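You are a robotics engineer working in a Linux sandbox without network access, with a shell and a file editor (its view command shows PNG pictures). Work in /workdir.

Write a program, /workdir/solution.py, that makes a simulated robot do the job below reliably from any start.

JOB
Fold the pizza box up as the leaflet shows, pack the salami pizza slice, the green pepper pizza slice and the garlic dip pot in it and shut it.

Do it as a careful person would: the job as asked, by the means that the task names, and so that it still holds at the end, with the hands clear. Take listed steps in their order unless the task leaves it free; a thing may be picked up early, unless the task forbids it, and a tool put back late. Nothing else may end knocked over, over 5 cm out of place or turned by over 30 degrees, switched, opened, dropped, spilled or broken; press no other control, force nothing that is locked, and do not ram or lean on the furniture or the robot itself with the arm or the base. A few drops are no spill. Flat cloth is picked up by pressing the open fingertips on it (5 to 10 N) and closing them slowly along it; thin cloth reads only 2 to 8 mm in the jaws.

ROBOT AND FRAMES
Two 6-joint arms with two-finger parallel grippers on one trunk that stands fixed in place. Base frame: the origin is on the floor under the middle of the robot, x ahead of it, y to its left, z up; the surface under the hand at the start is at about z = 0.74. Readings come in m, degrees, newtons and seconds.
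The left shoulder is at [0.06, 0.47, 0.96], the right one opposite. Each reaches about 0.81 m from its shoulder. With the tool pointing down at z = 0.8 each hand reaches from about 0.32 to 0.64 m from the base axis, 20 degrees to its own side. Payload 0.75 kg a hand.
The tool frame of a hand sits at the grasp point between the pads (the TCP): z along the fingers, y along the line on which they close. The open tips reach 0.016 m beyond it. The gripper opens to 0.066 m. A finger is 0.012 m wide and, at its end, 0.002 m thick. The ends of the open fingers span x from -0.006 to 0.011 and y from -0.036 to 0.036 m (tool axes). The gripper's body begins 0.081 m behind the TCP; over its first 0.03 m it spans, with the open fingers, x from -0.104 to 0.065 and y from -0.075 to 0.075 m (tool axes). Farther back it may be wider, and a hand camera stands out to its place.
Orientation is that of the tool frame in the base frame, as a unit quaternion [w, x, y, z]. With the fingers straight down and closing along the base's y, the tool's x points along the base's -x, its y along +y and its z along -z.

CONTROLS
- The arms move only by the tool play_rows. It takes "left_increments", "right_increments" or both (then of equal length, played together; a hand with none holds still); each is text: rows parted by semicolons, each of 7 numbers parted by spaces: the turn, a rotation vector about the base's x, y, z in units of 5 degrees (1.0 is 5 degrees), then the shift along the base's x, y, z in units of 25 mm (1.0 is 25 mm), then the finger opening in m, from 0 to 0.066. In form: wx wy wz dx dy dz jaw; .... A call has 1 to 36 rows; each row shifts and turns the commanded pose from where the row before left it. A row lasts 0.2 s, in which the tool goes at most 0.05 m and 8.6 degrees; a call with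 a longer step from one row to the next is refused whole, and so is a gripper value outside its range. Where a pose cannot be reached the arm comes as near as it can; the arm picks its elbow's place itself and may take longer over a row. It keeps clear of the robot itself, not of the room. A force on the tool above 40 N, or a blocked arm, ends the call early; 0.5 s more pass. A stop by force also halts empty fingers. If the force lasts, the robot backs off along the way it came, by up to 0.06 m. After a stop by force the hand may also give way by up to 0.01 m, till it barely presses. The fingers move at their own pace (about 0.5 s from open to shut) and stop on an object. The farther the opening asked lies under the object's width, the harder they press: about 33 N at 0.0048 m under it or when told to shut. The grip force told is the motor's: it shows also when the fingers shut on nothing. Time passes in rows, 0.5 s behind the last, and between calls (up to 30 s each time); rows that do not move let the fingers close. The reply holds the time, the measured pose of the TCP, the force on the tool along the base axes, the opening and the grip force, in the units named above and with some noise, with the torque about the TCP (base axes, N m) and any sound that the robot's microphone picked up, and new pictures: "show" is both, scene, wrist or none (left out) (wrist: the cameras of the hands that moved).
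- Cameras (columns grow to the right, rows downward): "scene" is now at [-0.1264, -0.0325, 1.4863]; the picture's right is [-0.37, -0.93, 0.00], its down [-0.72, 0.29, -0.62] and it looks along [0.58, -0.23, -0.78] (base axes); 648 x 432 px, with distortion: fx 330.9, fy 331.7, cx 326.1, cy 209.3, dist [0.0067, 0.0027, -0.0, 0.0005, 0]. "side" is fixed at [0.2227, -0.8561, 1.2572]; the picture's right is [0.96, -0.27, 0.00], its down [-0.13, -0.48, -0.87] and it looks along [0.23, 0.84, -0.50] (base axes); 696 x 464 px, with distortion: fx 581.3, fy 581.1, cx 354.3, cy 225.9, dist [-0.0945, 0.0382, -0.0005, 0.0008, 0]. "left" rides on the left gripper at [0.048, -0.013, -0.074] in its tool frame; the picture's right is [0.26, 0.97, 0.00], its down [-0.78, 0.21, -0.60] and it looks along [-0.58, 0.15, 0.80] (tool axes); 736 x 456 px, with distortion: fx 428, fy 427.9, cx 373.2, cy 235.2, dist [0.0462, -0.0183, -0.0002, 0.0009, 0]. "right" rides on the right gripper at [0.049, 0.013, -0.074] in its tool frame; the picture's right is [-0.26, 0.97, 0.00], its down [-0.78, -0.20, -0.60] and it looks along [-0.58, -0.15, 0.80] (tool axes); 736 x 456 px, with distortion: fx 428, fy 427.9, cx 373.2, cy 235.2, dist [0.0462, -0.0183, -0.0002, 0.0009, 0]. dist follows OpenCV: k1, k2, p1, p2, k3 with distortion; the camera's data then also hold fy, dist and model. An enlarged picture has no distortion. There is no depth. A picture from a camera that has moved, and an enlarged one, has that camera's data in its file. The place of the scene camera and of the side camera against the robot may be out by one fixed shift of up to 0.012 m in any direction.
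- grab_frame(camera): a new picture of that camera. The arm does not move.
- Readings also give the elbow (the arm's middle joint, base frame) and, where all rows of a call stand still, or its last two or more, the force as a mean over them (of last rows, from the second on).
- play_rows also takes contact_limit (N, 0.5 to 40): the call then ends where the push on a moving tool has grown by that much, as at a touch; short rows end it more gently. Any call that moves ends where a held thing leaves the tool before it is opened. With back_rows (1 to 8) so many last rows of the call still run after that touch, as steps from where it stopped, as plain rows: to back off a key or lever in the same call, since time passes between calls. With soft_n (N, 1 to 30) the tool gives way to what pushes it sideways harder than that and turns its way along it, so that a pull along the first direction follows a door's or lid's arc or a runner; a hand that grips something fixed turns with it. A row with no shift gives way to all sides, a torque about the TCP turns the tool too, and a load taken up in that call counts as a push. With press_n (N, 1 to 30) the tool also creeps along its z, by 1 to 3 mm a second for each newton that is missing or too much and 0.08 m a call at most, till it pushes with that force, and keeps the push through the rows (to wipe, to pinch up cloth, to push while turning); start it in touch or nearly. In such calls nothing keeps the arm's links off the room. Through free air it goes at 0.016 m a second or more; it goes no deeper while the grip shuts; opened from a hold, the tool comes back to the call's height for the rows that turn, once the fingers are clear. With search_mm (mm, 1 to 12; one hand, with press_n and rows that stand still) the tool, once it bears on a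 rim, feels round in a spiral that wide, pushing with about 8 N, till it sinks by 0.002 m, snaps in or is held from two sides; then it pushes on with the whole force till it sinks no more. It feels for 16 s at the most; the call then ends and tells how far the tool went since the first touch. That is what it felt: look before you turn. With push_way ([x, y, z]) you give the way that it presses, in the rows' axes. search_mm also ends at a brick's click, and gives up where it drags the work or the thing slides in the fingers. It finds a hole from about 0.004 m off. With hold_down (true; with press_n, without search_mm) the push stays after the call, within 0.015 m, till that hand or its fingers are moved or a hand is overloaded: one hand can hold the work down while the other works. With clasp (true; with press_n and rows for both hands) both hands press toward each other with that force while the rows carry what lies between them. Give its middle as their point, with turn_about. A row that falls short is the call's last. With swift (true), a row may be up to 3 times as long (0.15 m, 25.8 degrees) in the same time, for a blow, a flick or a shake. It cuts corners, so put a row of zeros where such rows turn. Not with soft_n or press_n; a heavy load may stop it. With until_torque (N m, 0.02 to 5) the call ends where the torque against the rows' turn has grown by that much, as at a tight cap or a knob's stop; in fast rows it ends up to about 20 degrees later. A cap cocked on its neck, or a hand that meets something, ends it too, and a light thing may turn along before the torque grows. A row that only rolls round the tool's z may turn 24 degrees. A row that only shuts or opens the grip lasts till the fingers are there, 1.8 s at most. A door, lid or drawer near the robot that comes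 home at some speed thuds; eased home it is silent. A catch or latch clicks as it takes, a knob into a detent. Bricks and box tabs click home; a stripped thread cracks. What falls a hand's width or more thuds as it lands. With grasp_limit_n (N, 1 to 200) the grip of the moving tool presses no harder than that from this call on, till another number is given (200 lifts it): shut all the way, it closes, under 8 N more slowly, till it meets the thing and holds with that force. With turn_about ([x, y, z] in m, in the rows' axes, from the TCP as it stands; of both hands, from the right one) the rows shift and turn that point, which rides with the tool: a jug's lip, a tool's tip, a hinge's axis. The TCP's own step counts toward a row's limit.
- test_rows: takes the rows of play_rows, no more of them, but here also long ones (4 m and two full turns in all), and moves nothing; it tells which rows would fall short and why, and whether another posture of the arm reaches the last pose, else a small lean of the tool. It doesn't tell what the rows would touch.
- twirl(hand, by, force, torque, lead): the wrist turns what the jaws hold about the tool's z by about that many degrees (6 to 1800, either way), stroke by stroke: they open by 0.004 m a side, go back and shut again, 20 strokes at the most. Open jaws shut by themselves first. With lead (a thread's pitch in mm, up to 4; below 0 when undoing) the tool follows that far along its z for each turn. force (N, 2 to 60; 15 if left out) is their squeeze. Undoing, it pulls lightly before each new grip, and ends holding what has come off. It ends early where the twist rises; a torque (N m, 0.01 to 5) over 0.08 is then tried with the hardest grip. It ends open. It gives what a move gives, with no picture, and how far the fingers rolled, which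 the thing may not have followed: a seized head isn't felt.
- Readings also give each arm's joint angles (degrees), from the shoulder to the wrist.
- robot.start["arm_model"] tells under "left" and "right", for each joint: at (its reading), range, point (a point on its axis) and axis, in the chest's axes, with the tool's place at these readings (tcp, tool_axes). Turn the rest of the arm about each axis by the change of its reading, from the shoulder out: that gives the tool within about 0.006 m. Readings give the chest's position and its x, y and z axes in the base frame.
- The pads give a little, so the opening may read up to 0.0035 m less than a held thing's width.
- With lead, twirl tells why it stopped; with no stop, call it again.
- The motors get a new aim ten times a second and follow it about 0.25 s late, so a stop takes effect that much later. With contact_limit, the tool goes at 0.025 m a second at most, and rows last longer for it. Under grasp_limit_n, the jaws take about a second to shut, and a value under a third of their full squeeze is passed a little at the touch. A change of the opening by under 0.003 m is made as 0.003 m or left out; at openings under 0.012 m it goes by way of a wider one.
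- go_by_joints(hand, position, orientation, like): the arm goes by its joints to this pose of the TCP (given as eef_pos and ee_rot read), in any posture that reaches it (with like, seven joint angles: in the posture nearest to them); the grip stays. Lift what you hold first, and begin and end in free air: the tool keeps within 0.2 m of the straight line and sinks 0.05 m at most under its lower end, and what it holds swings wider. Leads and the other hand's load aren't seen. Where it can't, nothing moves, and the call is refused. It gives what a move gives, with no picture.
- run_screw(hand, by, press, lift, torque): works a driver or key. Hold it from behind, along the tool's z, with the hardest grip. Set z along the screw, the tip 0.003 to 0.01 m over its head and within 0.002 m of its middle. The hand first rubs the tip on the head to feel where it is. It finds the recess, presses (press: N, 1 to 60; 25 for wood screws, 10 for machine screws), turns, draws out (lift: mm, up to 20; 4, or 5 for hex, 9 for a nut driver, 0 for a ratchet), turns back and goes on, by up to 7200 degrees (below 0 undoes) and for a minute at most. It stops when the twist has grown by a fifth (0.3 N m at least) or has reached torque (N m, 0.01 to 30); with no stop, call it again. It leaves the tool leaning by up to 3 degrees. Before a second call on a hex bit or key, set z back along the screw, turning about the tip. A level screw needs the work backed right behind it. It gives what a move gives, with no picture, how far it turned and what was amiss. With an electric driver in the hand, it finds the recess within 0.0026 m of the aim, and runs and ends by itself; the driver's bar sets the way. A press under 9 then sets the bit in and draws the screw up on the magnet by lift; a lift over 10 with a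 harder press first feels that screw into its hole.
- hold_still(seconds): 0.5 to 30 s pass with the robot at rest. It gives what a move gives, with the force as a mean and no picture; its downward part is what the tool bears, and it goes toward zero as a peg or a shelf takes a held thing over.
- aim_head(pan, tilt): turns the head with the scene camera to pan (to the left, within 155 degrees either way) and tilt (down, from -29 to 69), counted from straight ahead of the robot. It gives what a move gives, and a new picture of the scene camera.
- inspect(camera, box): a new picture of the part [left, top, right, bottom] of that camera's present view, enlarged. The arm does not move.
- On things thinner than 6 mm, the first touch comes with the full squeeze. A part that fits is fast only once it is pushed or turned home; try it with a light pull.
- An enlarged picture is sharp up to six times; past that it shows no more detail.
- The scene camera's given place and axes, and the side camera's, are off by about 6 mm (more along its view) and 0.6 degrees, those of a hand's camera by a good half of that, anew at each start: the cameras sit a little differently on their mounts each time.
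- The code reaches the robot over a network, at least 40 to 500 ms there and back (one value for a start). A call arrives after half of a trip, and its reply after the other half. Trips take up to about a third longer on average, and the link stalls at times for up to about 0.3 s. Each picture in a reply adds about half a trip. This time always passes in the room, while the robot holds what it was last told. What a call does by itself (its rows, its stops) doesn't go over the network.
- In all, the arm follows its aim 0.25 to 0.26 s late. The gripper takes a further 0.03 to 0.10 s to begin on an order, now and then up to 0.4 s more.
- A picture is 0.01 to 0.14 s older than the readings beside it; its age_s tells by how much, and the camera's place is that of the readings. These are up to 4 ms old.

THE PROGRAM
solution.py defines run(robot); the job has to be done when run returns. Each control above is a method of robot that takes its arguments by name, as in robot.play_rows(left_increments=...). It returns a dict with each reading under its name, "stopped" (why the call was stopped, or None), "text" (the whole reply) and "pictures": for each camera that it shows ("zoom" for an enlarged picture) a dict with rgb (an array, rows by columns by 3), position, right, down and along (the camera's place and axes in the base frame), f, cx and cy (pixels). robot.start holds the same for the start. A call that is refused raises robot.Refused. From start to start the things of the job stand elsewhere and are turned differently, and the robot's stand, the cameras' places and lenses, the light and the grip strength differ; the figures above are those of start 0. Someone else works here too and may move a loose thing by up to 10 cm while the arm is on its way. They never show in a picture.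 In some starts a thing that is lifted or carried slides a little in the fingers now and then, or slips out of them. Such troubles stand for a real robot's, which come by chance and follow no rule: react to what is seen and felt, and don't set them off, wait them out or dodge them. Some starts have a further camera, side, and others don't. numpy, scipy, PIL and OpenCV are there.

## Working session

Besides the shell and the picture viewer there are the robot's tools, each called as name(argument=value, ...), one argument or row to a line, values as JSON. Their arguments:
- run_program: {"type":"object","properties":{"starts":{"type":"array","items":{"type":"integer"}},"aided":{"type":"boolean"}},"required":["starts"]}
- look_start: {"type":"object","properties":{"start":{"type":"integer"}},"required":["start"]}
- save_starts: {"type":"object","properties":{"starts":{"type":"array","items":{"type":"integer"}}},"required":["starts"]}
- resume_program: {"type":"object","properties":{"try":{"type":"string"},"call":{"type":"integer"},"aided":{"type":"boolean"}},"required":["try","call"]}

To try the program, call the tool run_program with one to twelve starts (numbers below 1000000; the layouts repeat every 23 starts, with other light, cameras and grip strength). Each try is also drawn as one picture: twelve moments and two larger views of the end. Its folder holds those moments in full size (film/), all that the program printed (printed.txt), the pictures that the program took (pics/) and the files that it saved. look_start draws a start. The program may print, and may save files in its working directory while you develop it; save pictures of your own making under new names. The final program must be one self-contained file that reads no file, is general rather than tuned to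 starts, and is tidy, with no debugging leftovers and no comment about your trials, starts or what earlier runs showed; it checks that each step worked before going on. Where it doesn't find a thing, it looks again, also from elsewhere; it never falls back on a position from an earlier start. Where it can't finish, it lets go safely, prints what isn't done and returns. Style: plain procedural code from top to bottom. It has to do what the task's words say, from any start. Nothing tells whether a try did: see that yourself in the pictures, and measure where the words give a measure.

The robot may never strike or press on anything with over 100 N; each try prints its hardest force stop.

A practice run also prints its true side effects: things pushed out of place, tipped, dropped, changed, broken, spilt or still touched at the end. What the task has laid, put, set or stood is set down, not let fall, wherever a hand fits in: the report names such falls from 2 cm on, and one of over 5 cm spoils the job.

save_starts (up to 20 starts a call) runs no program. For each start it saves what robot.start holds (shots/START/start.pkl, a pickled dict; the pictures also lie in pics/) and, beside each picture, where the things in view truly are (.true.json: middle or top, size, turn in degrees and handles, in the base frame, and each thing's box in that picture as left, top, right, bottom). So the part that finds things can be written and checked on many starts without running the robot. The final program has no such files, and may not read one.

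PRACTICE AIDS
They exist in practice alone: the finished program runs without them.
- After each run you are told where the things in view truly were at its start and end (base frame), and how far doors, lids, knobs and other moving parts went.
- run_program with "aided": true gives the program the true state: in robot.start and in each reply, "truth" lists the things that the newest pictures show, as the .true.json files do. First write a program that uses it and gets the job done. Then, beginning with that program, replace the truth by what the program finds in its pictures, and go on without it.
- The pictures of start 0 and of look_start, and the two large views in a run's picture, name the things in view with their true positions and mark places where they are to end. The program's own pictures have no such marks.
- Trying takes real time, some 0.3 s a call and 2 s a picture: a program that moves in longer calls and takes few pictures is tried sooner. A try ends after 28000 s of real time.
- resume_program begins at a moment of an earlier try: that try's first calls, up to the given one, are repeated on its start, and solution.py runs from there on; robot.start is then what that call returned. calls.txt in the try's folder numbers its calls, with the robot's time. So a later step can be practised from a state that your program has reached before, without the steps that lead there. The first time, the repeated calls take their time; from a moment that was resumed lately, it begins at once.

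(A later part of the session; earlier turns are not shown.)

```bash
cd /workdir/dev; cat t6.py; cat hooks.py main.py build.py
```

```text
def set_offsets():
    if 'dry' in D: return
    for h,o in(('left',[0.78,-0.08,0.5,-2.61,-1.04,3.45]),('right',[-0.99,-0.01,-0.7,1.95,2.1,-2.27])):
        ARM[h]['offset']=np.array(o);sent=ARM[h]['sent'];take_stock(h);ARM[h]['sent']=sent
look=aided_look
def other_hand(hand): return HANDS[hand=='left']
def reaching(hand,point,least=10):
    """Tool axes that lean in the arm's own plane, as far as the reach asks for."""
    out=(point-S['chest']-np.array(ARM[hand]['model']['point'][1])*1000)*[1,1,0]
    lean=np.degrees(np.arcsin(np.clip((np.linalg.norm(out)-540)/216,sin(least),0.75)))
    return tool(unit(out)*sin(lean)-Z*cos(lean),np.cross(Z,out))
def parked(hand):
    p=np.array([300,430*ARM[hand]['side'],190.])
    return way(WORLD,p,reaching(hand,p,0),OPEN)
def on_card(hand,spot,height,force=(0,0,0),T=None):
    T=S['box'] if T is None else T
    s=ARM[hand]['side'];lean,jaw=spot[2:] or (30,OPEN)
    return way(T,[*spot[:2],height],tool(-Z*cos(lean)-s*Y*sin(lean),s*X),jaw,(6,0,16),force)
def shifted(w,by,**changes): return dict(w,point=w['point']+by,**changes)
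def risen(hand,height=110):
    w=ARM[hand]['aim'];return shifted(w,Z*max(0,height-w['point'][2]),force=np.zeros(3))
def clear(*hands):
    move({h:[risen(h)] for h in hands},rest=0)
    move({h:swing(h,parked(h)) for h in hands})
def hold(hand,spot,press):
    travel(hand,on_card(hand,spot,110),on_card(hand,spot,12));settle(hand,within=3)
    go(hand,on_card(hand,spot,CARD),on_card(hand,spot,CARD,-press*Z),step=4)
def let_go(*hands):
    move({h:[dict(ARM[h]['aim'],force=np.zeros(3)),shifted(ARM[h]['aim'],12*Z,force=np.zeros(3))] for h in hands},step=6,rest=0)
    clear(*hands)
def carry(x,y,heading,Y0=40):
    D['tag']='carry';hand='left';goal=frame([x,y,0],turn(Z,heading))
    def at(T,h,jaw): return dict(on_card(hand,(91.5,Y0,15,jaw),h,T=T),tip=MID_TIP)
    B=S['box'];travel(hand,at(B,110,36),at(B,30,36));settle(hand,within=2)
    go(hand,at(B,30,0),rest=4,grasp_limit_n=10);st('grip',hand)
    go(hand,at(goal,30,0),step=6);settle(hand,within=1.5);st('there',hand,goal)
    go(hand,at(goal,30,30),rest=2,grasp_limit_n=200);S['box']=goal;clear(hand)
def slide_to(x,y,spots={'left':(0,30),'right':(0,-237)}):
    D['tag']='slide'
    goal=frame([x,y,0])
    move({h:swing(h,on_card(h,spots[h],110)) for h in HANDS},rest=0)
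    move({h:[on_card(h,spots[h],12)] for h in HANDS});settle(*HANDS,within=3)
    move({h:[on_card(h,spots[h],CARD),on_card(h,spots[h],CARD,-9*Z)] for h in HANDS},step=5)
    drag={h:4*unit(apply(goal,[*spots[h],0])-apply(S['box'],[*spots[h],0]))-9*Z for h in HANDS}
    move({h:[on_card(h,spots[h],CARD,drag[h],goal),on_card(h,spots[h],CARD,drag[h],goal),on_card(h,spots[h],CARD,-9*Z,goal)] for h in HANDS},step=6,rest=2)
    for h in HANDS: st('slid',h,goal)
    for h in HANDS: ARM[h]['aim']=shifted(ARM[h]['aim'],-miss(h)*[1,1,0])
    S['box']=goal;let_go(*HANDS)
def scoop(lean,cant,side):
    """Tool axes in a crease's frame: the jaws close across the crease."""
    up=X*sin(lean)+Z*cos(lean)
    return tool(-up*cos(cant)-Y*sin(cant),side*(X*cos(lean)-Z*sin(lean)))
def radial(a): return X*cos(a)+Z*sin(a)
def holding(hand,spot,press,against=np.zeros(3)):
    """The holder's waypoint; it meets most of the level push of the other hand."""
    return on_card(hand,spot,CARD,-press*Z-0.8*(S['box'][:3,:3].T@against)*[1,1,0])
def work(hand,ways,spot,press=22,**options):
    other=other_hand(hand)
    return move({hand:ways,other:[holding(other,spot,press,w['force']) for w in ways]},**options)
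def angle_of(p): return np.degrees(np.arctan2(p[2],p[0]))%360 if p[0]<0 else np.degrees(np.arctan2(p[2],p[0]))
def nudge(hand,by):
    arm=ARM[hand];arm['bias']=arm['bias']+solve_joints(hand,tcp_of(arm['aim'])+by,arm['aim']['R'],arm['q'])-arm['q']
def follow(hand,spot,at,C,angles,calls,tag,ps,inward=0,again=0,step=6):
    """Carries a panel round its crease; what the hand falls behind is made up for in the next stretch."""
    for arc in np.array_split(angles,calls)+[angles[-1:]]*again:
        work(hand,[at(a) for a in arc],spot,step=step);st('%s %d'%(tag,arc[-1]),hand,C,ps)
        out=C[:3,:3]@unit(where(hand,ARM[hand]['aim']['tip'],C)*[1,0,1]);ahead=np.cross(out,C[:3,1])
        lag=np.clip(miss(hand)@ahead,-10,10)
        if again and arc[-1]==angles[-1] and abs(lag)<1.5: break
        nudge(hand,0.7*lag*ahead+inward*np.clip(miss(hand)@out,-8,8)*out)
def fold_up(name,hand,spot,length,top,place,need=7,ps=(),flip=-1):
    D['tag']=name;ps=[name,*ps]
    C=crease(name);C=C@frame([0,unapply(C,apply(S['box'],[*place,0]))[1],0])
    own,away=S['box'][:3,1]*ARM[hand]['side'],S['box'][:3,0]
    sense=np.sign((own+away)@C[:3,1]);side=flip*sense
    def at(point,force,lean=16,cant=25,toe=4,jaw=OPEN):
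        R=turn(Z,toe*sense)@scoop(lean,cant*sense,side)
        return way(C,point,R,jaw,fingertip(side,jaw)+6*sense*side*X,force)
    push=max(7,1.7*need)
    def flat(out,height,force): return at([length+out,0,height],force,6,-3,-8)
    def under(a,off=0,load=1):
        depth=np.interp(a,[30,72],[5,length*0.25])
        p=radial(a)*length-radial(max(a,72))*depth-radial(a+90)*(CARD/2+off)
        cam=np.interp(a,[132,142],[0,10*('side' in name)])
        force=(need*min(1,a/15)+cam)*radial(a+90)-np.interp(a,[15,30,45,90],[push,need,0.55*need,0.15*need])*radial(a)
        return at(p,force*load,np.interp(a,[90,150],[16,34 if name=='flap' else 16]),jaw=np.interp(a,[30,70],[OPEN,30]))
    now=S['folds'][name]
    if now<40:
        travel(hand,flat(7,110,0*Z),flat(7,9,0*Z));settle(hand)
        go(hand,flat(7,-1,-5*Z),step=4)
        work(hand,[flat(1.7,-1,-(push+2)*X-5*Z)],spot,step=2);st('edge',hand,C,ps)
        work(hand,[at([length+1.5,0,-1.5],-(push+1)*X-4*Z,6,25,-8),at([length-2,0,-1.5],-(push+2)*X-3*Z)],spot,step=2.5);st('toe',hand,C,ps)
        follow(hand,spot,under,C,np.arange(8,45,2.),5,'lift',ps);now=45
    else:
        travel(hand,shifted(under(now,12,0),90*Z),under(now,12,0));settle(hand,within=2)
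    follow(hand,spot,under,C,np.arange(min(top,132),now,-3.)[::-1],4,'over',ps,0.4,step=8)
    if top>132: follow(hand,spot,under,C,np.arange(top,132,-2.)[::-1],3,'more',ps,0.4,again=3,step=8)
    st('held',hand,C,ps)
    rest=0.665*(top-15)-10
    ARM[hand]['bias']*=0
    work(hand,[under(a,min(5,(top-a)/8),0) for a in np.linspace(top-5,rest,10)],spot,step=10);st('back',hand,C,ps)
    if 'dry' in D:
        S['folds'][name]=0.665*(top-15)-3
        if 'side' in name: S['folds'].update({name[:-4]+'front ear':-40,name[:-4]+'back ear':-40})
    go(hand,shifted(ARM[hand]['aim'],C[:3,:3]@(radial(min(85,rest))*(0.25*length+5)+4*X)),step=10,rest=0);go(hand,risen(hand))
def finger(side,jaw):
    return np.array([[1+x*(6+d/3),side*(jaw/2+y),16-d] for d in range(0,50,2) for x in(-1,1) for y in(0.035*d,2+0.4*d)])
def push_ear(name,hand,over,tilt=0):
    D['tag']=name;ps=[name,PANELS[name][0]]
    C=crease(name);up=np.sign(C[2,1])*Y
    side=-np.sign((C[:3,:3].T@on_card(hand,(0,0),0)['R']@turn(Z,180))[2,1])
    def at(a,height=0,off=0,F=0):
        R=C[:3,:3].T@on_card(hand,(0,0,30+tilt*np.interp(a,[-30,60],[1,0]),0),0)['R']@turn(Z,180)
        jaw=np.interp(a,[-20,30],[OPEN,40]);tip=fingertip(side,jaw)
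        shape=(finger(side,jaw)-tip)@R.T;shape=shape[shape@up<38]
        n=radial(a+90)
        return way(C,radial(a)*42-n*((shape@n).max()+CARD/2+off)+up*(height-16),R,jaw,tip,F*n)
    now=S['folds'][name]
    travel(hand,at(now,100,12),at(now,0,12));settle(hand,within=3)
    for arc in np.array_split(np.linspace(now,over,28),4):
        go(hand,*[at(a,F=2.5) for a in arc],step=8,rest=1+2*(arc[-1]==over));st('push %d'%arc[-1],hand,C,ps)
    go(hand,*[at(a,off=3) for a in np.linspace(over-15,75,6)],at(75,100,5),step=12);st('free',hand,C,ps)
    if 'dry' in D: S['folds'][name]=90
def chain(a,top,inner,r=48):
    """A point on the inner wall's outer face, in the front crease's frame."""
    return 48.9*radial(a)+6.7*radial(a+top)+r*radial(a+top+inner)-radial(a+top+inner+90)*CARD/2
def press_wall(name,hand):
    D['tag']='press '+name;C=crease(name)@frame([0,unapply(crease(name),apply(S['box'],[0,50,0]))[1],0])
    R=C[:3,:3].T@on_card(hand,(0,0),0)['R']@turn(Z,180);jaw=50;tip=fingertip(np.sign(R[0,1]),jaw)
    def at(a,up=0,F=0): return way(C,radial(a)*32-radial(a+90)*CARD/2+up*Z,R,jaw,tip,F*radial(a+90))
    travel(hand,at(55,70),at(55));settle(hand,within=2)
    go(hand,at(80,0,1),at(96,0,4),step=4,rest=5);st('in',hand,C,[name])
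    go(hand,at(60),at(60,70),step=10);st('out',hand,C,[name])
FPS=['front wall','wall top','inner wall','far front ear','near front ear','far side','near side']
FSPOT=(0,-35,40,0)
def roll_front():
    D['tag']='roll';hand='left';spot=FSPOT;ps=FPS[:3]
    C=crease('front wall')
    def pusher(a,top,inner,F=0*Z,off=0):
        b=a+top+inner;lean=np.interp(top+inner,[80,150],[40,0]);p=chain(a,top,inner,np.interp(top+inner,[110,150],[35,42]))
        return way(C,p-radial(b+90)*(off+np.interp(top+inner,[120,150],[2,0])),scoop(lean,0,1),56,fingertip(-1,56),F)
    go(hand,shifted(pusher(49,1,1,off=25),45*Z),pusher(49,1,1,off=25),pusher(49,1,1,off=6));settle(hand,within=2);st('under',hand,C,ps)
    keys=np.array([[49,1,1,0,0],[90,7,6,-4,0],[90,30,13,-5,-4],[90,60,13,-2,-7],[90,92,16,2,-8],[90,95,55,6,-5]])
    for part in np.array_split(np.arange(0,5.01,0.2),5):
        ws=[]
        for u in part:
            a,top,inner,fx,fz=[np.interp(u,range(6),k) for k in keys.T]
            ws.append(pusher(a,top,inner,fx*X+fz*Z))
        work(hand,ws,spot,step=5);st('roll %.1f'%u,hand,C,FPS)
        nudge(hand,0.4*np.clip(miss(hand),-4,4))
    def clamp(x,jaw,F,h=3): return way(C,[x,0,h],scoop(0,0,1),jaw,MID_TIP,F)
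    mark('preclamp')
    work(hand,[clamp(-11,42,6*X-3*Z,2)],spot,step=3,rest=2);st('low',hand,C,ps)
    ARM[hand]['bias']*=0
    work(hand,[clamp(-11,24,8*X),clamp(-8,0,10*X+5*Z)],spot,rest=5);st('clamp',hand,C,ps)
    for f,up in((10,8),(14,8),(18,8)):
        if gap(hand)<11: break
        work(hand,[clamp(1.5-gap(hand)/2+2,0,f*X+up*Z)],spot,rest=6);st('out %d'%f,hand,C,ps)
    x=where(hand,fingertip(-1,gap(hand)),C)[0]
    def pad(h,F,jaw=24): return way(C,[x,0,h],scoop(0,0,1),jaw,fingertip(-1,jaw),F)
    ARM[hand]['aim']=pad(3,10*X+5*Z,gap(hand))
    work(hand,[pad(3,12*X),pad(16,12*X+8*Z)],spot,step=3);st('up',hand,C,ps)
    for h in(12,8,3):
        work(hand,[pad(h,10*X-9*Z)],spot,step=1,rest=3);st('drag',hand,C,ps)
    work(hand,[pad(3,5*X-4*Z)],spot,rest=10);st('wait',hand,C,ps)
    work(hand,[pad(3,0*X),shifted(pad(5,0*X),-6*C[:3,0])],spot,step=2,rest=3);st('free',hand,C,ps)
    if 'dry' in D: S['folds'].update({'front wall':90,'wall top':90,'inner wall':90})
    go(hand,risen(hand));let_go('right')
    def at(h,f=0): return dict(on_card(hand,(0,90.5,0,OPEN),h,-f*Z),tip=np.array([1,0,16.]))
    travel(hand,at(110),at(60));settle(hand)
    for f in(5,22):
        go(hand,at(53,f),step=3,rest=5);st('ridge %d'%f,hand,C,ps)
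    go(hand,at(53),at(80),step=8);st('off',hand,C,ps)
    clear(hand)
LPS=['back wall','lid','far wing','near wing','flap']
def shut_lid():
    D['tag']='lid';hand='right';ps=LPS;B=S['box']
    C=crease('back wall');C=C@frame([0,unapply(C,apply(B,[20,0,0]))[1],0])
    F=crease('front wall');side=LSIDE
    slant=tool(-Z*cos(42)-Y*sin(42),-X)
    def rim(h,jaw,f=0): return way(B,[91.5,40,h],slant,jaw,MID_TIP,-f*Z)
    travel('left',rim(120,26),rim(38,26));settle('left',within=2);go('left',rim(38,0),rest=4);go('left',rim(38,0,6));st('rim','left',B,ps)
    def at(b,l,r,F=0*Z,up=0):
        p=49*radial(b)+r*radial(b+l)-radial(b+l+90)*CARD/2+up*Z;lean=np.interp(b+l,[60,150],[55,35])
        return way(C,p,C[:3,:3].T@B[:3,:3]@tool(-Z*cos(lean)+Y*sin(lean),-X),0,MID_TIP,F)
    W=crease('back wall');wing=S['folds']['far wing']
    def pinch(b,l,jaw,F=0,up=0):
        d=b+l;lean=15-0.45*d
        p=unapply(W,apply(panel_frame('far wing',B,dict(S['folds'],**{'back wall':b,'lid':l})),[87+24,-265,CARD/2]))
        return way(W,p+up*Z,W[:3,:3].T@B[:3,:3]@turn(Y,90-wing)@tool(-Z*cos(lean)+Y*sin(lean),-X),jaw,MID_TIP,F*radial(d+90))
    travel(hand,pinch(0,0,30,0,80),pinch(0,0,30));settle(hand,within=2)
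    go(hand,pinch(0,0,0),rest=4,grasp_limit_n=8);st('pinch',hand,C,ps);look()
    for ds in(np.arange(2,31,3.),np.arange(32,63,3.)):
        go(hand,*[pinch(0.62*d,0.38*d,0,2) for d in ds],step=12);st('raise %d'%ds[-1],hand,C,ps)
    go(hand,*[pinch(0.62*d,0.38*d,0) for d in np.arange(59,22,-4.)],rest=2);st('down',hand,C,ps)
    go(hand,pinch(14,9,26),rest=2,grasp_limit_n=200);st('let',hand,C,ps)
    go(hand,pinch(14,9,26,0,70),shifted(pinch(14,9,0,0,70),130*C[:3,0]),rest=0);travel(hand,at(30,0,250),at(7.5,0,225),step=20);look();st('rest',hand,C,ps)
    go(hand,at(7.5,0,165),step=10);st('under',hand,C,ps)
    def arc(d):
        b=min(90,d-min(11,d/8));l=d-b
        return at(b,l,np.interp(d,[50,80,100,125],[165,100,90,85]),np.interp(d,[20,80,145,160],[1,2.5,2.5,3])*radial(d+90))
    for ds in(np.arange(15,45,3.),np.arange(45,70,3.),np.arange(70,100,3.),np.arange(100,116,3.),np.arange(118,131,3.)):
        go(hand,*map(arc,ds),step=12);look();st('lid %d'%ds[-1],hand,C,ps)
    if 'dry' in D: S['folds'].update({'back wall':90,'lid':40})
    mark('half');peek()
    def tuck(y,z,f=0): return way(B,[0,y,z],tool(-Z*cos(32)-Y*sin(32),-X),0,(7,0,16),-f*Y)
    def lidat(l,F): return at(90,l,85,B[:3,:3]@F@C[:3,:3])
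    go('left',rim(38,22),rest=3);go('left',shifted(rim(66,22),30*B[:3,1]),shifted(rim(70,22),90*B[:3,1]),tuck(125,82),step=10);settle('left')
    for ds in(np.arange(132,146,2.),np.arange(146,159,1.)):
        go(hand,*map(arc,ds),step=8);st('lid %d'%ds[-1],hand,C,ps)
    if 'dry' in D: S['folds'].update({'back wall':90,'lid':70})
    go(hand,lidat(70,-3*Z),rest=2);st('ready',hand,C,ps)
    def both(y,z,f,l,down,**o):
        move({'left':[tuck(y,z,f)],hand:[lidat(l,0.8*f*Y-down*Z)]},step=2.5,rest=2);st('tuck %d %d'%(y,z),'left',B,ps);st('   ',hand,C)
    both(98,82,0,70,3);both(90,82,4,70,4);both(80,82,7,70,5);peek()
    both(81,72,7,74,5);both(82,60,7,79,6);both(83,59,7,82,10);peek()
    both(105,66,0,83,8)
    for f in(10,16):
        go(hand,lidat(90,-f*Z),step=2,rest=3);st('home %d'%f,hand,C,ps)
    if 'dry' in D: S['folds'].update({'back wall':90,'lid':90})
    def press(h,f): return way(B,[0,70,h],slant,0,MID_TIP,-f*Z)
    go('left',press(75,0),press(53,0),press(53,15),step=4,rest=3);st('press','left',B,ps)
    let_go('right');st('half off','left',B,ps);go('left',press(53,0),press(62,0),step=1.5);st('off','left',B,ps);let_go('left');look();st('end','left',B,ps);peek()
    control('hold_still',seconds=30);look();st('later','left',B,ps)
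WPOSE=(388,158,11);WSPOT=(0,-206,39,0);CANT=0;LSIDE=-1;RSIDE=1
STEPS=[]
def step(f): STEPS.append(f);return f
@step
def begin():
    set_offsets()
    r=control('aim_head',pan=5,tilt=55)
    if 'dry' not in D: S['cams']['scene']={a:b for a,b in r['pictures']['scene'].items() if a!='rgb'}
    look()
@step
def near():
    slide_to(410,122);look()
    spot=(15,-2);hold('left',spot,22)
    fold_up('near side','right',spot,49.1,159,(0,-68),ps=['near front ear'],flip=1);clear('right');let_go('left');look()
@step
def far():
    spot=(0,-25,35,OPEN);hold('right',spot,22)
    fold_up('far side','left',spot,49.1,159,(0,42),ps=['far front ear']);look()
@step
def ears():
    let_go('right');look()
    hold('left',(0,25,30,OPEN),15)
    push_ear('near back ear','right',160);clear('right');let_go('left');carry(388,115,-6);look()
    hold('left',(0,25,30,OPEN),15);push_ear('far back ear','right',160,5)
    clear('right');let_go('left');look()
@step
def ears2():
    hold('right',FSPOT,15)
    for n in('far front ear','near front ear'): push_ear(n,'left',160)
    look()
@step
def front():
    if min(S['folds'][n] for n in PANELS if 'ear' in n.split())<60: raise Trouble('ears')
    for n in('near side','far side'): press_wall(n,'left')
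    fold_up('front wall','left',FSPOT,103.6,88,(0,0),3.5,FPS[1:])
@step
def roll():
    roll_front();look()
@step
def wings():
    if S['folds']['wall top']<85: raise Trouble('tabs')
    carry(400,146,-2);look()
    hold('left',WSPOT,22)
    fold_up('far wing','right',WSPOT,41,166,(0,-285),8);clear('right');let_go('left');look()
@step
def wing2():
    carry(*WPOSE);look();hold('left',WSPOT,22)
    fold_up('near wing','right',WSPOT,41,166,(0,-285),8);clear('right');look()
@step
def flap():
    fold_up('flap','right',WSPOT,39.5,142,(0,0),8);clear('right');let_go('left');look();peek(P=(0,-150,0),size=500)
FOOD={'salami pizza slice':(42,-23,76),'green pepper pizza slice':(-42,-23,104),'garlic dip pot':(0,42,90)}
def food(name):
    if 'dry' in D: x,y,yaw=FT[name]
    else:
        t=D['T'][name];x,y,yaw=t['centre'][0]*1000,t['centre'][1]*1000,t['yaw']
    if 'pot' in name: return frame([x,y,12],turn(Z,90))
    return frame([x-11*cos(yaw),y-11*sin(yaw),12],turn(Z,yaw))
FT={'salami pizza slice':(611,-359,92),'green pepper pizza slice':(526,-368,101),'garlic dip pot':(439,-378,0)}
def pack(name):
    D['tag']=name;hand='right';pot='pot' in name
    x,y,yaw=FOOD[name];goal=S['box']@frame([x,y,CARD],turn(Z,yaw));T=food(name)
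    lean=33 if pot else 22;R=tool(X*sin(lean)-Z*cos(lean),Y)
    def at(T,up,jaw): return way(T,[0,0,(20 if pot else 11)+up],R,jaw,[1,0,0 if pot else 10])
    def rep(tag):
        st(tag,hand,T)
        if 'dry' not in D: t=D['T'][name];note('  ',unapply(S['box'],np.array(t['centre'])*1000-Z*TABLE),t['yaw'],t['tilt'],S['reply']['right_gripper_force'])
    travel(hand,at(T,90,OPEN),at(T,32,OPEN));settle(hand,within=1.5)
    go(hand,at(T,0,OPEN),step=8);settle(hand,within=1.5);rep('down')
    go(hand,at(T,0,0),rest=7,grasp_limit_n=5 if pot else 4);rep('grip')
    width=gap(hand);S['carrying']=True
    go(hand,at(T,15,0),step=5);rep('up')
    ok=go(hand,at(T,70,0),at(goal,76,0),at(goal,14,0),step=20);settle(hand,within=1.5);rep('over');S['carrying']=False
    go(hand,at(goal,-1,0),step=4,rest=2);rep('set')
    go(hand,at(goal,-1,min(OPEN,width+12)),rest=3);rep('open')
    go(hand,at(goal,25,min(OPEN,width+12)),step=8,rest=0);go(hand,risen(hand));rep('off')
@step
def close():
    if min(S['folds'][n] for n in LPS[2:])<70: raise Trouble('wings')
    carry(352,102,-6);look()
    for n in FOOD: pack(n)
    go('right',ARM['right']['aim'],grasp_limit_n=200);clear('right');look();peek()
@step
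def lid():
    shut_lid()

# ------------------------------------------------------------ development hooks
import pickle, base64, zlib
np.set_printoptions(precision=1,suppress=True,linewidth=200)
D=dict(n=0,T={},log=[],tag='')
TN={'far side':'left side','near side':'right side','far front ear':'left front ear','near front ear':'right front ear','far back ear':'left back ear','near back ear':'right back ear','far wing':'left lid wing','near wing':'right lid wing','flap':'lid flap'}
def note(*a):
    with open('log.txt','a') as f: print(D['n'],*a,file=f)
def control(name,**kw):
    r=getattr(S['robot'],name)(**kw); D['n']+=1
    if 'left_eef_pos' in r: S['reply']=r
    if 'truth' in r: D['T'].update({t['name'].replace('pizza box ',''):t for t in r['truth']})
    if 'truth' in r: D['seen']=[t['name'].replace('pizza box ','') for t in r['truth']]
    d={k:v for k,v in r.items() if k not in('pictures','arm_model')}
    d['pictures']={c:{k:v for k,v in p.items() if k!='rgb'} for c,p in r.get('pictures',{}).items()}
    for c,p in r.get('pictures',{}).items(): cv2.imwrite('p%03d_%s.jpg'%(D['n'],c),p['rgb'][:,:,::-1],[1,96])
    d.update(n=D['n'],name=name,kw=kw,state=state() if r.get('pictures') else None,aim={h:ARM[h]['aim'] for h in HANDS},sent={h:ARM[h]['sent'] for h in HANDS},T=dict(D['T']))
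    D['log'].append(d)
    if r.get('stopped'): note('STOP',r['stopped'][:70])
    for l in r['text'].split('\n'):
        if any(w in l for w in('sound','heard','short','click','thud','reach','itself')): note('>>',l[:200])
    if 'out of reach' in r['text'] or (r.get('stopped') and 'left the tool' not in r['stopped']):
        D['bad']=D.get('bad',0)+1
        if D['bad']>2: raise Trouble('abort')
    return r
def state():
    s={k:v for k,v in S.items() if k!='robot' and not k.startswith('_')}
    s['reply']={k:v for k,v in S['reply'].items() if k not in('pictures','truth','text','arm_model')}
    return pickle.dumps((s,ARM,D['n'],D['T']))
def mark(name):
    open('mark_%s.pkl'%name,'wb').write(state()); note('MARK',name)
def true_folds():
    return {p:D['T'].get(TN.get(p,p),{}).get('now',0) for p in PANELS if p!='floor'}
def true_box():
    t=D['T']['pizza box'];c=np.array(t['centre'])*1000;c[2]=0
    return frame(c,turn(Z,t['yaw']-180))
def aided_look():
    if 'dry' in D: return
    control('grab_frame',camera='scene');S['box']=true_box();S['folds']=true_folds()
def st(tag,hand,T=None,parts=()):
    if 'dry' in D: return
    T=S['box'] if T is None else T;a=ARM[hand]['aim'];Q=T[:3,:3].T;t=D['T']['pizza box'];f=true_folds();b=np.linalg.inv(S['box'])@true_box()
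    note(tag,hand[0],where(hand,a['tip'],T),'rot',Q@turn_of(pose(hand)[1]@a['R'].T),'F',np.round(Q@S['reply'][hand+'_ft_force']).astype(int),'gap %.1f'%gap(hand),'box %.0f %.0f %.0f'%(b[0,3],b[1,3],turn_of(b[:3,:3])[2]),'tilt %d'%t['tilt'] if t['tilt'] else '',*[str(f[p])+('' if TN.get(p,p) in D.get('seen',[]) else '?') for p in parts])
def peek(cam='scene',size=420,P=(0,0,30)):
    if 'dry' in D: return
    c=S['cams'][cam];d=(apply(S['box'],P)+Z*TABLE)/1000-c['position'];z=d@c['along'];u=c['f']*(d@c['right'])/z+c['cx'];v=c['f']*(d@c['down'])/z+c['cy'];s=c['f']*size/1000/z
    return control('inspect',camera=cam,box=[max(0,int(u-s*.75)),max(0,int(v-s/2)),min(int(2*c['cx'])-16,int(u+s*.75)),min(int(2*c['cy'])-16,int(v+s/2))])
def run(robot):
    if RESUME:
        s,a,D['n'],D['T']=pickle.loads(zlib.decompress(base64.b64decode(RESUME)));S.update(s);ARM.update(a);S['robot']=robot
    else:
        wake(robot);S['cams']={k:{a:b for a,b in p.items() if a!='rgb'} for k,p in robot.start['pictures'].items()}
        D['T'].update({t['name'].replace('pizza box ',''):t for t in robot.start.get('truth',[])})
    try: main()
    except Trouble as e: note('TROUBLE',e)
    finally:
        note('END',{k:v for k,v in true_folds().items() if abs(v)>1})
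        pickle.dump(D['log'],open('log.pkl','wb'))
def main():
    names=[f.__name__ for f in STEPS]
    for f in STEPS[names.index(FROM) if FROM else 0:]:
        mark(f.__name__);f()
    mark('end')
import sys,base64,zlib,pickle,glob
# build.py "parts" [run mark]
src=''.join(open('/workdir/dev/'+f+'.py').read()+'\n' for f in sys.argv[1].split())
res=''
if len(sys.argv)>2:
    d=glob.glob('/workdir/runs/%s*'%sys.argv[2])[0];b=open(d+'/mark_%s.pkl'%sys.argv[3],'rb').read()
    res=base64.b64encode(zlib.compress(b)).decode();print('resume',d.split('/')[-1],'call',pickle.loads(b)[2])
open('/workdir/solution.py','w').write(src+'RESUME=%r\nFROM=%r\n'%(res,sys.argv[3] if res else None))
```

```bash
cd /workdir/dev; cat vis0.py kin0.py cal3.py dry.py; cat ../lg.sh ../last.sh ../tc.py ../mont.py ../summ.py
```

```text
import numpy as np,cv2,pickle,json,glob
from scipy.spatial.transform import Rotation as Rot
from scipy.optimize import least_squares
from scipy.spatial import cKDTree
np.set_printoptions(precision=2,suppress=True,linewidth=200)
def rv(v): return Rot.from_rotvec(v).as_matrix()
def qmat(q): return Rot.from_quat([q[1],q[2],q[3],q[0]]).as_matrix()
def rotvec(R): return Rot.from_matrix(R).as_rotvec()
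HALF=[(0,200.2),(32,200.2),(34,203.1),(66,203.1),(68,200.2),(86,200.2),(89,146.8),(92.5,146.8),(92.5,96),(95,94),(95,153.5),(128.5,153.5),(138.8,133),(138.8,94),(140.6,94),(140.6,-94),(138.5,-94),(138.5,-130),(128.5,-149.3),(94.5,-149.3),(94.5,-94),(91.3,-96),(91.3,-146),(87.5,-146),(87.5,-152),(95,-153.5),(101,-156.5),(109,-163),(118.5,-176),(128,-197),(128,-305.5),(87.5,-321),(87.5,-328),(81.5,-329),(70.5,-368.3),(0,-368.3)]
OUT=np.array(HALF+[(-x,y) for x,y in HALF[-2:0:-1]])/1000
SL=[np.array([(s*32,88.2),(s*68.5,88.2),(s*68.5,92.8),(s*32,92.8)])[::s]/1000 for s in(1,-1)]
def samp(poly,d=0.0005):
    P=[];N=[]
    for a,b in zip(poly,np.roll(poly,-1,0)):
        L=np.linalg.norm(b-a);n=max(1,int(L/d));t=(np.arange(n)+.5)/n
        P.append(a+(b-a)*t[:,None]);N.append(np.tile([-(b-a)[1]/L,(b-a)[0]/L],(n,1)))
    return np.vstack(P),np.vstack(N)
MP,MN=[np.vstack(x) for x in zip(*[samp(p) for p in [OUT]+SL])]
TREE=cKDTree(MP)
def K(c): return np.array([[c['f'],0,c['cx']],[0,c.get('fy',c['f']),c['cy']],[0,0,1.]])
def camR(c):
    R=np.array([c['right'],c['down'],c['along']]).T
    u,s,vt=np.linalg.svd(R);return u@vt
def rays(c,uv):
    x=cv2.undistortPoints(np.array(uv,float).reshape(-1,1,2),K(c),np.array(c.get('dist',np.zeros(5)),float)).reshape(-1,2)
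    return np.c_[x,np.ones(len(x))]
def proj(c,P,p=None,R=None):
    if p is None: p,R=np.array(c['position']),camR(c)
    d=(np.array(P).reshape(-1,3)-p)@R
    return cv2.projectPoints(d,np.zeros(3),np.zeros(3),K(c),np.array(c.get('dist',np.zeros(5)),float))[0].reshape(-1,2)
def edges(rgb):
    f=cv2.GaussianBlur(rgb.astype('f4'),(0,0),0.8); r,g,b=f[...,0],f[...,1],f[...,2]
    m=((r-g)>0.02*(r+g))&(r>70)&(r>b*1.1)
    lvl=np.median((r-g)[m]); rl=np.median(r[m])
    m=((r-g)>0.35*lvl)&(r>0.55*rl)&(r>b*1.1)
    dark=cv2.morphologyEx((f.max(2)<0.62*rl).astype('u1'),cv2.MORPH_OPEN,np.ones((13,13),'u1'))
    dark=cv2.dilate(dark,np.ones((13,13),'u1'))
    m=m.astype('u1'); cs,_=cv2.findContours(m,cv2.RETR_LIST,cv2.CHAIN_APPROX_NONE)
    uv=np.vstack([c[:,0] for c in cs if len(c)>40]); H,W=m.shape
    ok=(uv[:,0]>3)&(uv[:,1]>4)&(uv[:,0]<W-4)&(uv[:,1]<H-4)&(dark[uv[:,1],uv[:,0]]==0)
    return uv[ok][::2].astype(float)
def onplane(d,p,R,z=0.743):
    w=d@R.T; t=(z-p[2])/np.minimum(w[:,2],-1e-3); return p+w*t[:,None],t/np.maximum(-w[:,2],0.05)**.5
from vis0 import *
J=[0,1,3,4,5,6]
def fk(m,q):
    R=np.eye(3);t=np.array([0,0,0.96]);P=[];A=[]
    for k,j in enumerate(J):
        a=np.array(m['axis'][j]);a=a/np.linalg.norm(a);p=np.array(m['point'][j])
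        P.append(R@p+t);A.append(R@a)
        Q=rv(a*np.radians(q[k]-m['at'][j])); t=t+R@(p-Q@p);R=R@Q
    return R@np.array(m['tcp'])+t,R@np.array(m['tool_axes']).T,np.array(P),np.array(A)
def jac(m,q):
    p,R,P,A=fk(m,q); return np.vstack([np.cross(A,p-P).T,A.T])
def ik(m,p,R,q):
    q=np.array(q,float)
    for i in range(20):
        p1,R1,_,_=fk(m,q); e=np.r_[p-p1,rotvec(R@R1.T)]
        Jm=jac(m,q); q+=np.degrees(np.linalg.solve(Jm.T@Jm+1e-6*np.eye(6),Jm.T@e))
    return q
def grav(m,q):
    p,R,P,A=fk(m,q)
    ms=[((P[1]+P[2])/2,0.8,2),((P[2]+P[4])/2,0.75,3),(P[4]+0.5*(p-P[4]),0.8,6)]
    tau=np.zeros(6)
    for c,w,n in ms:
        for k in range(n): tau[k]+=A[k]@np.cross(c-P[k],[0,0,-9.81*w])
    return tau
from kin0 import *
import sys
run=sys.argv[1]
L=pickle.load(open(run+'/log.pkl','rb')); am=L[0]['arm_model']
idx=[i for i,d in enumerate(L) if d.get('name')=='grab_frame']
fs=[f for f in sorted(glob.glob(run+'/pics/*_left.png')+glob.glob(run+'/pics/*_right.png')) if '/000_' not in f]
T={t['name']:t for d in L for t in d['truth']}
c0=np.array(T['pizza box']['centre']); dd=c0-T['pizza box lid flap']['centre']; a=np.arctan2(dd[1],dd[0])-np.pi/2
Rb=rv([0,0,a])
for h in('left','right'):
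    V=[];m=am[h]
    for i,f in zip(idx,fs):
        if L[i]['kw']['camera']!=h: continue
        c=L[i]['pictures'][h]; e=L[i-1]; im=cv2.imread(f); uv=edges(im[:,:,::-1])[::2]
        tp,tR=np.array(e[h+'_eef_pos']),qmat(e[h+'_ee_rot']); q=np.array(e[h+'_joint angles'])[J]
        Jm=jac(m,q); lag=np.linalg.solve(Jm,np.r_[L[i]['cmd'][h][0]-tp,rotvec(L[i]['cmd'][h][1]@tR.T)])
        V.append(dict(d=rays(c,uv),p=np.array(c['position']),R=camR(c),tp=tp,tR=tR,J=Jm,g=grav(m,q),q=q,im=im,c=c,uv=uv,lag=lag,n=L[i]['n']))
    def cam(v,x,k):
        dq=x[:6]+x[12:18]*(v['g']-[0,7,3,0,0,0])
        D=v['J']@dq+x[18+6*k:24+6*k]; Q=rv(D[3:])
        return v['tp']+D[:3]+Q@(v['p']-v['tp']+v['tR']@x[6:9]),Q@rv(v['tR']@x[9:12])@v['R']
    def one(v,x,k,s):
        P,t=onplane(v['d'],*cam(v,x,k)); q=((P-c0)@Rb)[:,:2]; dist,j=TREE.query(q); dn=((q-MP[j])*MN[j]).sum(1)
        r=np.where(dist<0.001,dn,dist*np.sign(dn))/t*428
        return np.sign(r)*np.sqrt(np.log1p((r/s)**2))
    x=np.zeros(18+6*len(V))
    for use_g in(0,1):
        def fun(y,s):
            x[:18]=y
            return np.r_[np.concatenate([one(v,x,k,s)*.5 for k,v in enumerate(V)]),y[:6]/.05,y[6:9]/.002,y[9:12]/.005,y[12:18]/(.05 if use_g else 1e-5)]
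        y=x[:18].copy()
        for s in(20,10,5,2.5): o=least_squares(fun,y,args=(s,),x_scale=[.01]*6+[.001]*3+[.01]*3+[.001]*6,max_nfev=25);y=o.x
        x[:18]=y
        print(h,o.cost,np.degrees(y[:6]),y[6:9]*1000,np.degrees(y[9:12]),np.degrees(y[12:]))
    for k,v in enumerate(V):
        def fun(y,s):
            x[18+6*k:24+6*k]=y; return np.r_[one(v,x,k,s),y[:3]/.001,y[3:]/.004]
        y=np.zeros(6); i0=np.mean(abs(fun(y,1.5))<1)
        for s in(5,2.5,1.5): o=least_squares(fun,y,args=(s,),x_scale=[.001]*3+[.01]*3,max_nfev=25);y=o.x
        print(v['n'],'inl %.2f %.2f'%(i0,np.mean(abs(o.fun)<1)),y[:3]*1000,np.degrees(y[3:]),'dq',np.degrees(np.linalg.solve(v['J'],y)),'lag',np.degrees(v['lag']))
        im=v['im']
        for u in v['uv']: cv2.circle(im,tuple(u.astype(int)),1,(0,0,255),-1)
        P=np.c_[MP,np.full(len(MP),.002)]@Rb.T+c0; p,R=cam(v,x,k); P=P[((P-p)@R)[:,2]>np.linalg.norm(P-p,axis=1)*.65]
        for u in proj(v['c'],P[::4],p,R): cv2.circle(im,tuple(u.astype(int)),1,(255,0,0),-1)
        cv2.imwrite(f'/tmp/o_{h}{k}.png',im)
# dry run of solution.py's main with ideal arms: reach, joint limits, clearances
import sys,os,pickle,numpy as np
from scipy.spatial import cKDTree
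os.makedirs('/tmp/dry',exist_ok=True);os.chdir('/tmp/dry')
g={};exec(open('/workdir/solution.py').read(),g);globals().update({k:v for k,v in g.items() if not k.startswith('__')})
st0=pickle.load(open('/workdir/shots/15/start.pkl','rb'))
def boxpts(x,y,z,d=8):
    a=[np.linspace(lo,hi,max(2,int((hi-lo)/d)+1)) for lo,hi in(x,y,z)];P=np.array(np.meshgrid(*a)).reshape(3,-1).T
    return P[np.any([(P[:,i]==a[i][0])|(P[:,i]==a[i][-1]) for i in range(3)],0)]
BODY=np.vstack([boxpts((-30,30),(-75,75),(-105,-81)),boxpts((-110,-30),(-25,25),(-135,-81)),boxpts((40,65),(-20,20),(-90,-64)),boxpts((-30,30),(-30,30),(-230,-105),12)])
def fingers(j):
    o=[]
    for z in np.arange(16,-81,-4):
        t=min(1,(16-z)/48);w=6+16*t;th=2+19*t
        for s in(1,-1):
            for x in np.linspace(-w,w,5)+1: o+=[(x,s*(j/2+(16-z)*0.035),z),(x,s*(j/2+th),z)]
    return np.array(o)
def cloud(h,q,j):
    p,R,_=kinematics(h,q);m=ARM[h]['model'];w=p-R[:,2]*200
    Q=turn(unit(m['axis'][0]),q[0]-m['at'][0]);sh=np.array(m['point'][1])*1000
    e=S['chest']+sh+Q@turn(unit(m['axis'][1]),q[1]-m['at'][1])@(np.array(m['point'][3])*1000-sh)
    return BODY@R.T+p,fingers(j)@R.T+p,np.linspace(e,w,20)
def paneld(P):
    best=(999,'')
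    for n,(_,_,_,o) in PANELS.items():
        L=unapply(panel_frame(n,S['box'],S['folds']),P);o=np.array(o);lo=np.r_[o.min(0),0];hi=np.r_[o.max(0),3]
        best=min(best,(np.linalg.norm(np.maximum(0,np.maximum(lo-L,L-hi)),axis=1).min(),n))
    return best
REC={}
def row_for(h,w):
    q=solve_joints(h,tcp_of(w),w['R'],ARM[h]['q']);ARM[h]['q']=q;ARM[h]['aim']=w;REC.setdefault(h,[]).append((q,w));return ''
CUR={}
def control(name,**kw):
    if name!='play_rows': return dict(stopped=None,pictures={})
    f=sys._getframe(1)
    while f.f_code.co_name in('move','go','settle','travel'): f=f.f_back
    f0=f.f_code.co_name
    n=max(map(len,REC.values()));hh=999;out={h:dict(lim=999,reach=0,tab=999,pan=(999,''),fin=(999,''),x=0,jump=0) for h in REC}
    for k in range(n):
        for h in REC:
            q,w=REC[h][k];CUR[h]=cloud(h,q,w['jaw']);o=out[h];rg=np.array(ARM[h]['model']['range'])[JOINTS]
            o['lim']=min(o['lim'],np.min(np.r_[q-rg[:,0],rg[:,1]-q]));o['reach']=max(o['reach'],np.linalg.norm(tcp_of(w)-w['R'][:,2]*200-S['chest']-[60,470*ARM[h]['side'],0]))
            B=CUR[h][0]
            if '-t' in sys.argv and (B[B[:,0]<195,2]-90).min(initial=999)<10: b=B[B[:,0]<195];print(D['tag'],tcp_of(w),b[b[:,2].argmin()],w['R'][:,2],w['R'][:,0])
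            o['tab']=min(o['tab'],B[:,2].min(),(B[B[:,0]<195,2]-90).min(initial=999));o['pan']=min(o['pan'],paneld(B));F=CUR[h][1];o['low']=min(o.get('low',99),F[:,2].min());F=F[F[:,2]>25]
            if f0 in('hold','let_go'): o['fin']=min(o['fin'],paneld(F))
            o['q4']=min(o.get('q4',99),q[4]);o['x']=max(o['x'],(B[:,0]-0.4*B[:,2]).max())
            if k: o['jump']=max(o['jump'],np.abs(q-REC[h][k-1][0]).max())
        if len(CUR)==2:
            a,b=[np.vstack(CUR[h][:2]) for h in HANDS];ta,tb=cKDTree(a),cKDTree(b)
            hh=min(hh,ta.query(b)[0].min(),ta.query(CUR['right'][2])[0].min()-30,tb.query(CUR['left'][2])[0].min()-30)
    f=sys._getframe(1)
    while f.f_code.co_name in('move','go','settle','travel'): f=f.f_back
    s=''
    for h,o in out.items():
        bad=[('lim %d'%o['lim'])*int(o['lim']<6),('reach %d'%o['reach'])*int(o['reach']>600),('tab %d'%o['tab'])*int(o['tab']<20),('pan %d %s'%o['pan'])*int(o['pan'][0]<15),('fin %d %s'%o['fin'])*int(o['fin'][0]<12),('x %d'%o['x'])*int(o['x']>595),('jump %d'%o['jump'])*int(o['jump']>20),('LOW %d'%o['low'])*int(o['low']<-5),('q4 %d'%o['q4'])*int(o['q4']<13)]
        if any(bad) or VERB: s+=' | %s %s %s'%(h[0],' '.join(b for b in bad if b),np.round(ARM[h]['q']).astype(int))
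        p,R,_=kinematics(h,ARM[h]['q']);x=Rotation.from_matrix(R).as_quat();r=S['reply'];q7=np.zeros(7);q7[JOINTS]=ARM[h]['q']
        r.update({h+'_eef_pos':(p+Z*TABLE)/1000,h+'_ee_rot':[x[3],*x[:3]],h+'_joint angles':q7,h+'_finger_gap':max(0,ARM[h]['aim']['jaw'])/1000})
    if (s or hh<15) and D.setdefault("np",[]).append(1) is None and len(D["np"])<(400 if VERB else 100): print(D['tag'],f.f_code.co_name,f.f_lineno-OFF,'hh %d'%hh,s)
    REC.clear();return dict(stopped=None,pictures={})
OFF=open('/workdir/solution.py').read().split('def set_offsets')[0].count('\n');VERB='-v' in sys.argv
g.update(row_for=row_for,control=control,note=lambda *a:None,mark=lambda n:None,FROM=None);D['dry']=1
class Rb: start=st0
wake(Rb);S['box']=frame([431,124,0],turn(Z,-2));S['folds']={p:0 for p in PANELS}
if '-e' in sys.argv: exec(sys.argv[sys.argv.index('-e')+1],g)
else: g['main']()
d=$(sh /workdir/last.sh); cat $d/log.txt | sed 's/rot \[[^]]*\] //; s/  */ /g' | cut -c1-${1:-150}
ls -d /workdir/runs/* | sort | tail -1
import sys,pickle,glob,numpy as np
d=sorted(glob.glob('/workdir/runs/%s*'%sys.argv[1]))[0];L=pickle.load(open(d+'/log.pkl','rb'));a,b=int(sys.argv[2]),int(sys.argv[3])
names=sys.argv[4].split(',');last=None
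for r in L:
    if a<=r['n']<=b:
        T=r['T'];v=[T.get(n,{}).get('now',0) for n in names]+[round(c*1000) for c in T['pizza box']['centre']]+[T['pizza box']['yaw']]
        if last is None or np.abs(np.array(v)-last).max()>0.9: print(r['n'],'%.0f'%r['time'],r['name'][:5],''.join(k[0] for k in r['kw'] if 'incr' in k),*v);last=np.array(v)
import sys,cv2,numpy as np
def mont(files,out,cols=3,w=648):
    ims=[]
    for f in files:
        im=cv2.imread(f) if isinstance(f,str) else f
        h=int(w*2/3)
        s=min(w/im.shape[1],h/im.shape[0])
        r=cv2.resize(im,None,fx=s,fy=s,interpolation=cv2.INTER_AREA if s<1 else cv2.INTER_CUBIC)
        c=np.zeros((h,w,3),np.uint8); c[:r.shape[0],:r.shape[1]]=r[:h,:w]
        if isinstance(f,str): cv2.putText(c,'/'.join(f.split('/')[-3:]),(3,14),0,0.45,(0,255,255),1)
        ims.append(c)
    while len(ims)%cols: ims.append(np.zeros_like(ims[0]))
    cv2.imwrite(out,np.vstack([np.hstack(ims[i:i+cols]) for i in range(0,len(ims),cols)]))
if __name__=='__main__':
    mont(sys.argv[4:],sys.argv[1],int(sys.argv[2]),int(sys.argv[3]))
import json,glob,pickle,numpy as np
for s in range(23):
    th={}
    for f in glob.glob(f'shots/{s}/pics/*.true.json'):
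        for t in json.load(open(f))['things']: th[t['name']]=t
    d=pickle.load(open(f'shots/{s}/start.pkl','rb'))
    b=th['pizza box']
    print(s,'box',b['centre'],b['size'],b['yaw'],'in',th.get('pizza box inside',{}).get('size'), 'lid',th['pizza box lid']['centre'],'cams',list(d['pictures']), d['head pan, tilt'])
    for n in th:
        if not n.startswith('pizza box'): print('     ',n,th[n].get('centre'),th[n].get('size'),th[n].get('yaw'))
    print('     ',d['left_eef_pos'],d['right_eef_pos'],d['arm_model']['left']['point'][1],d['arm_model']['right']['point'][1],d['chest position'])
```

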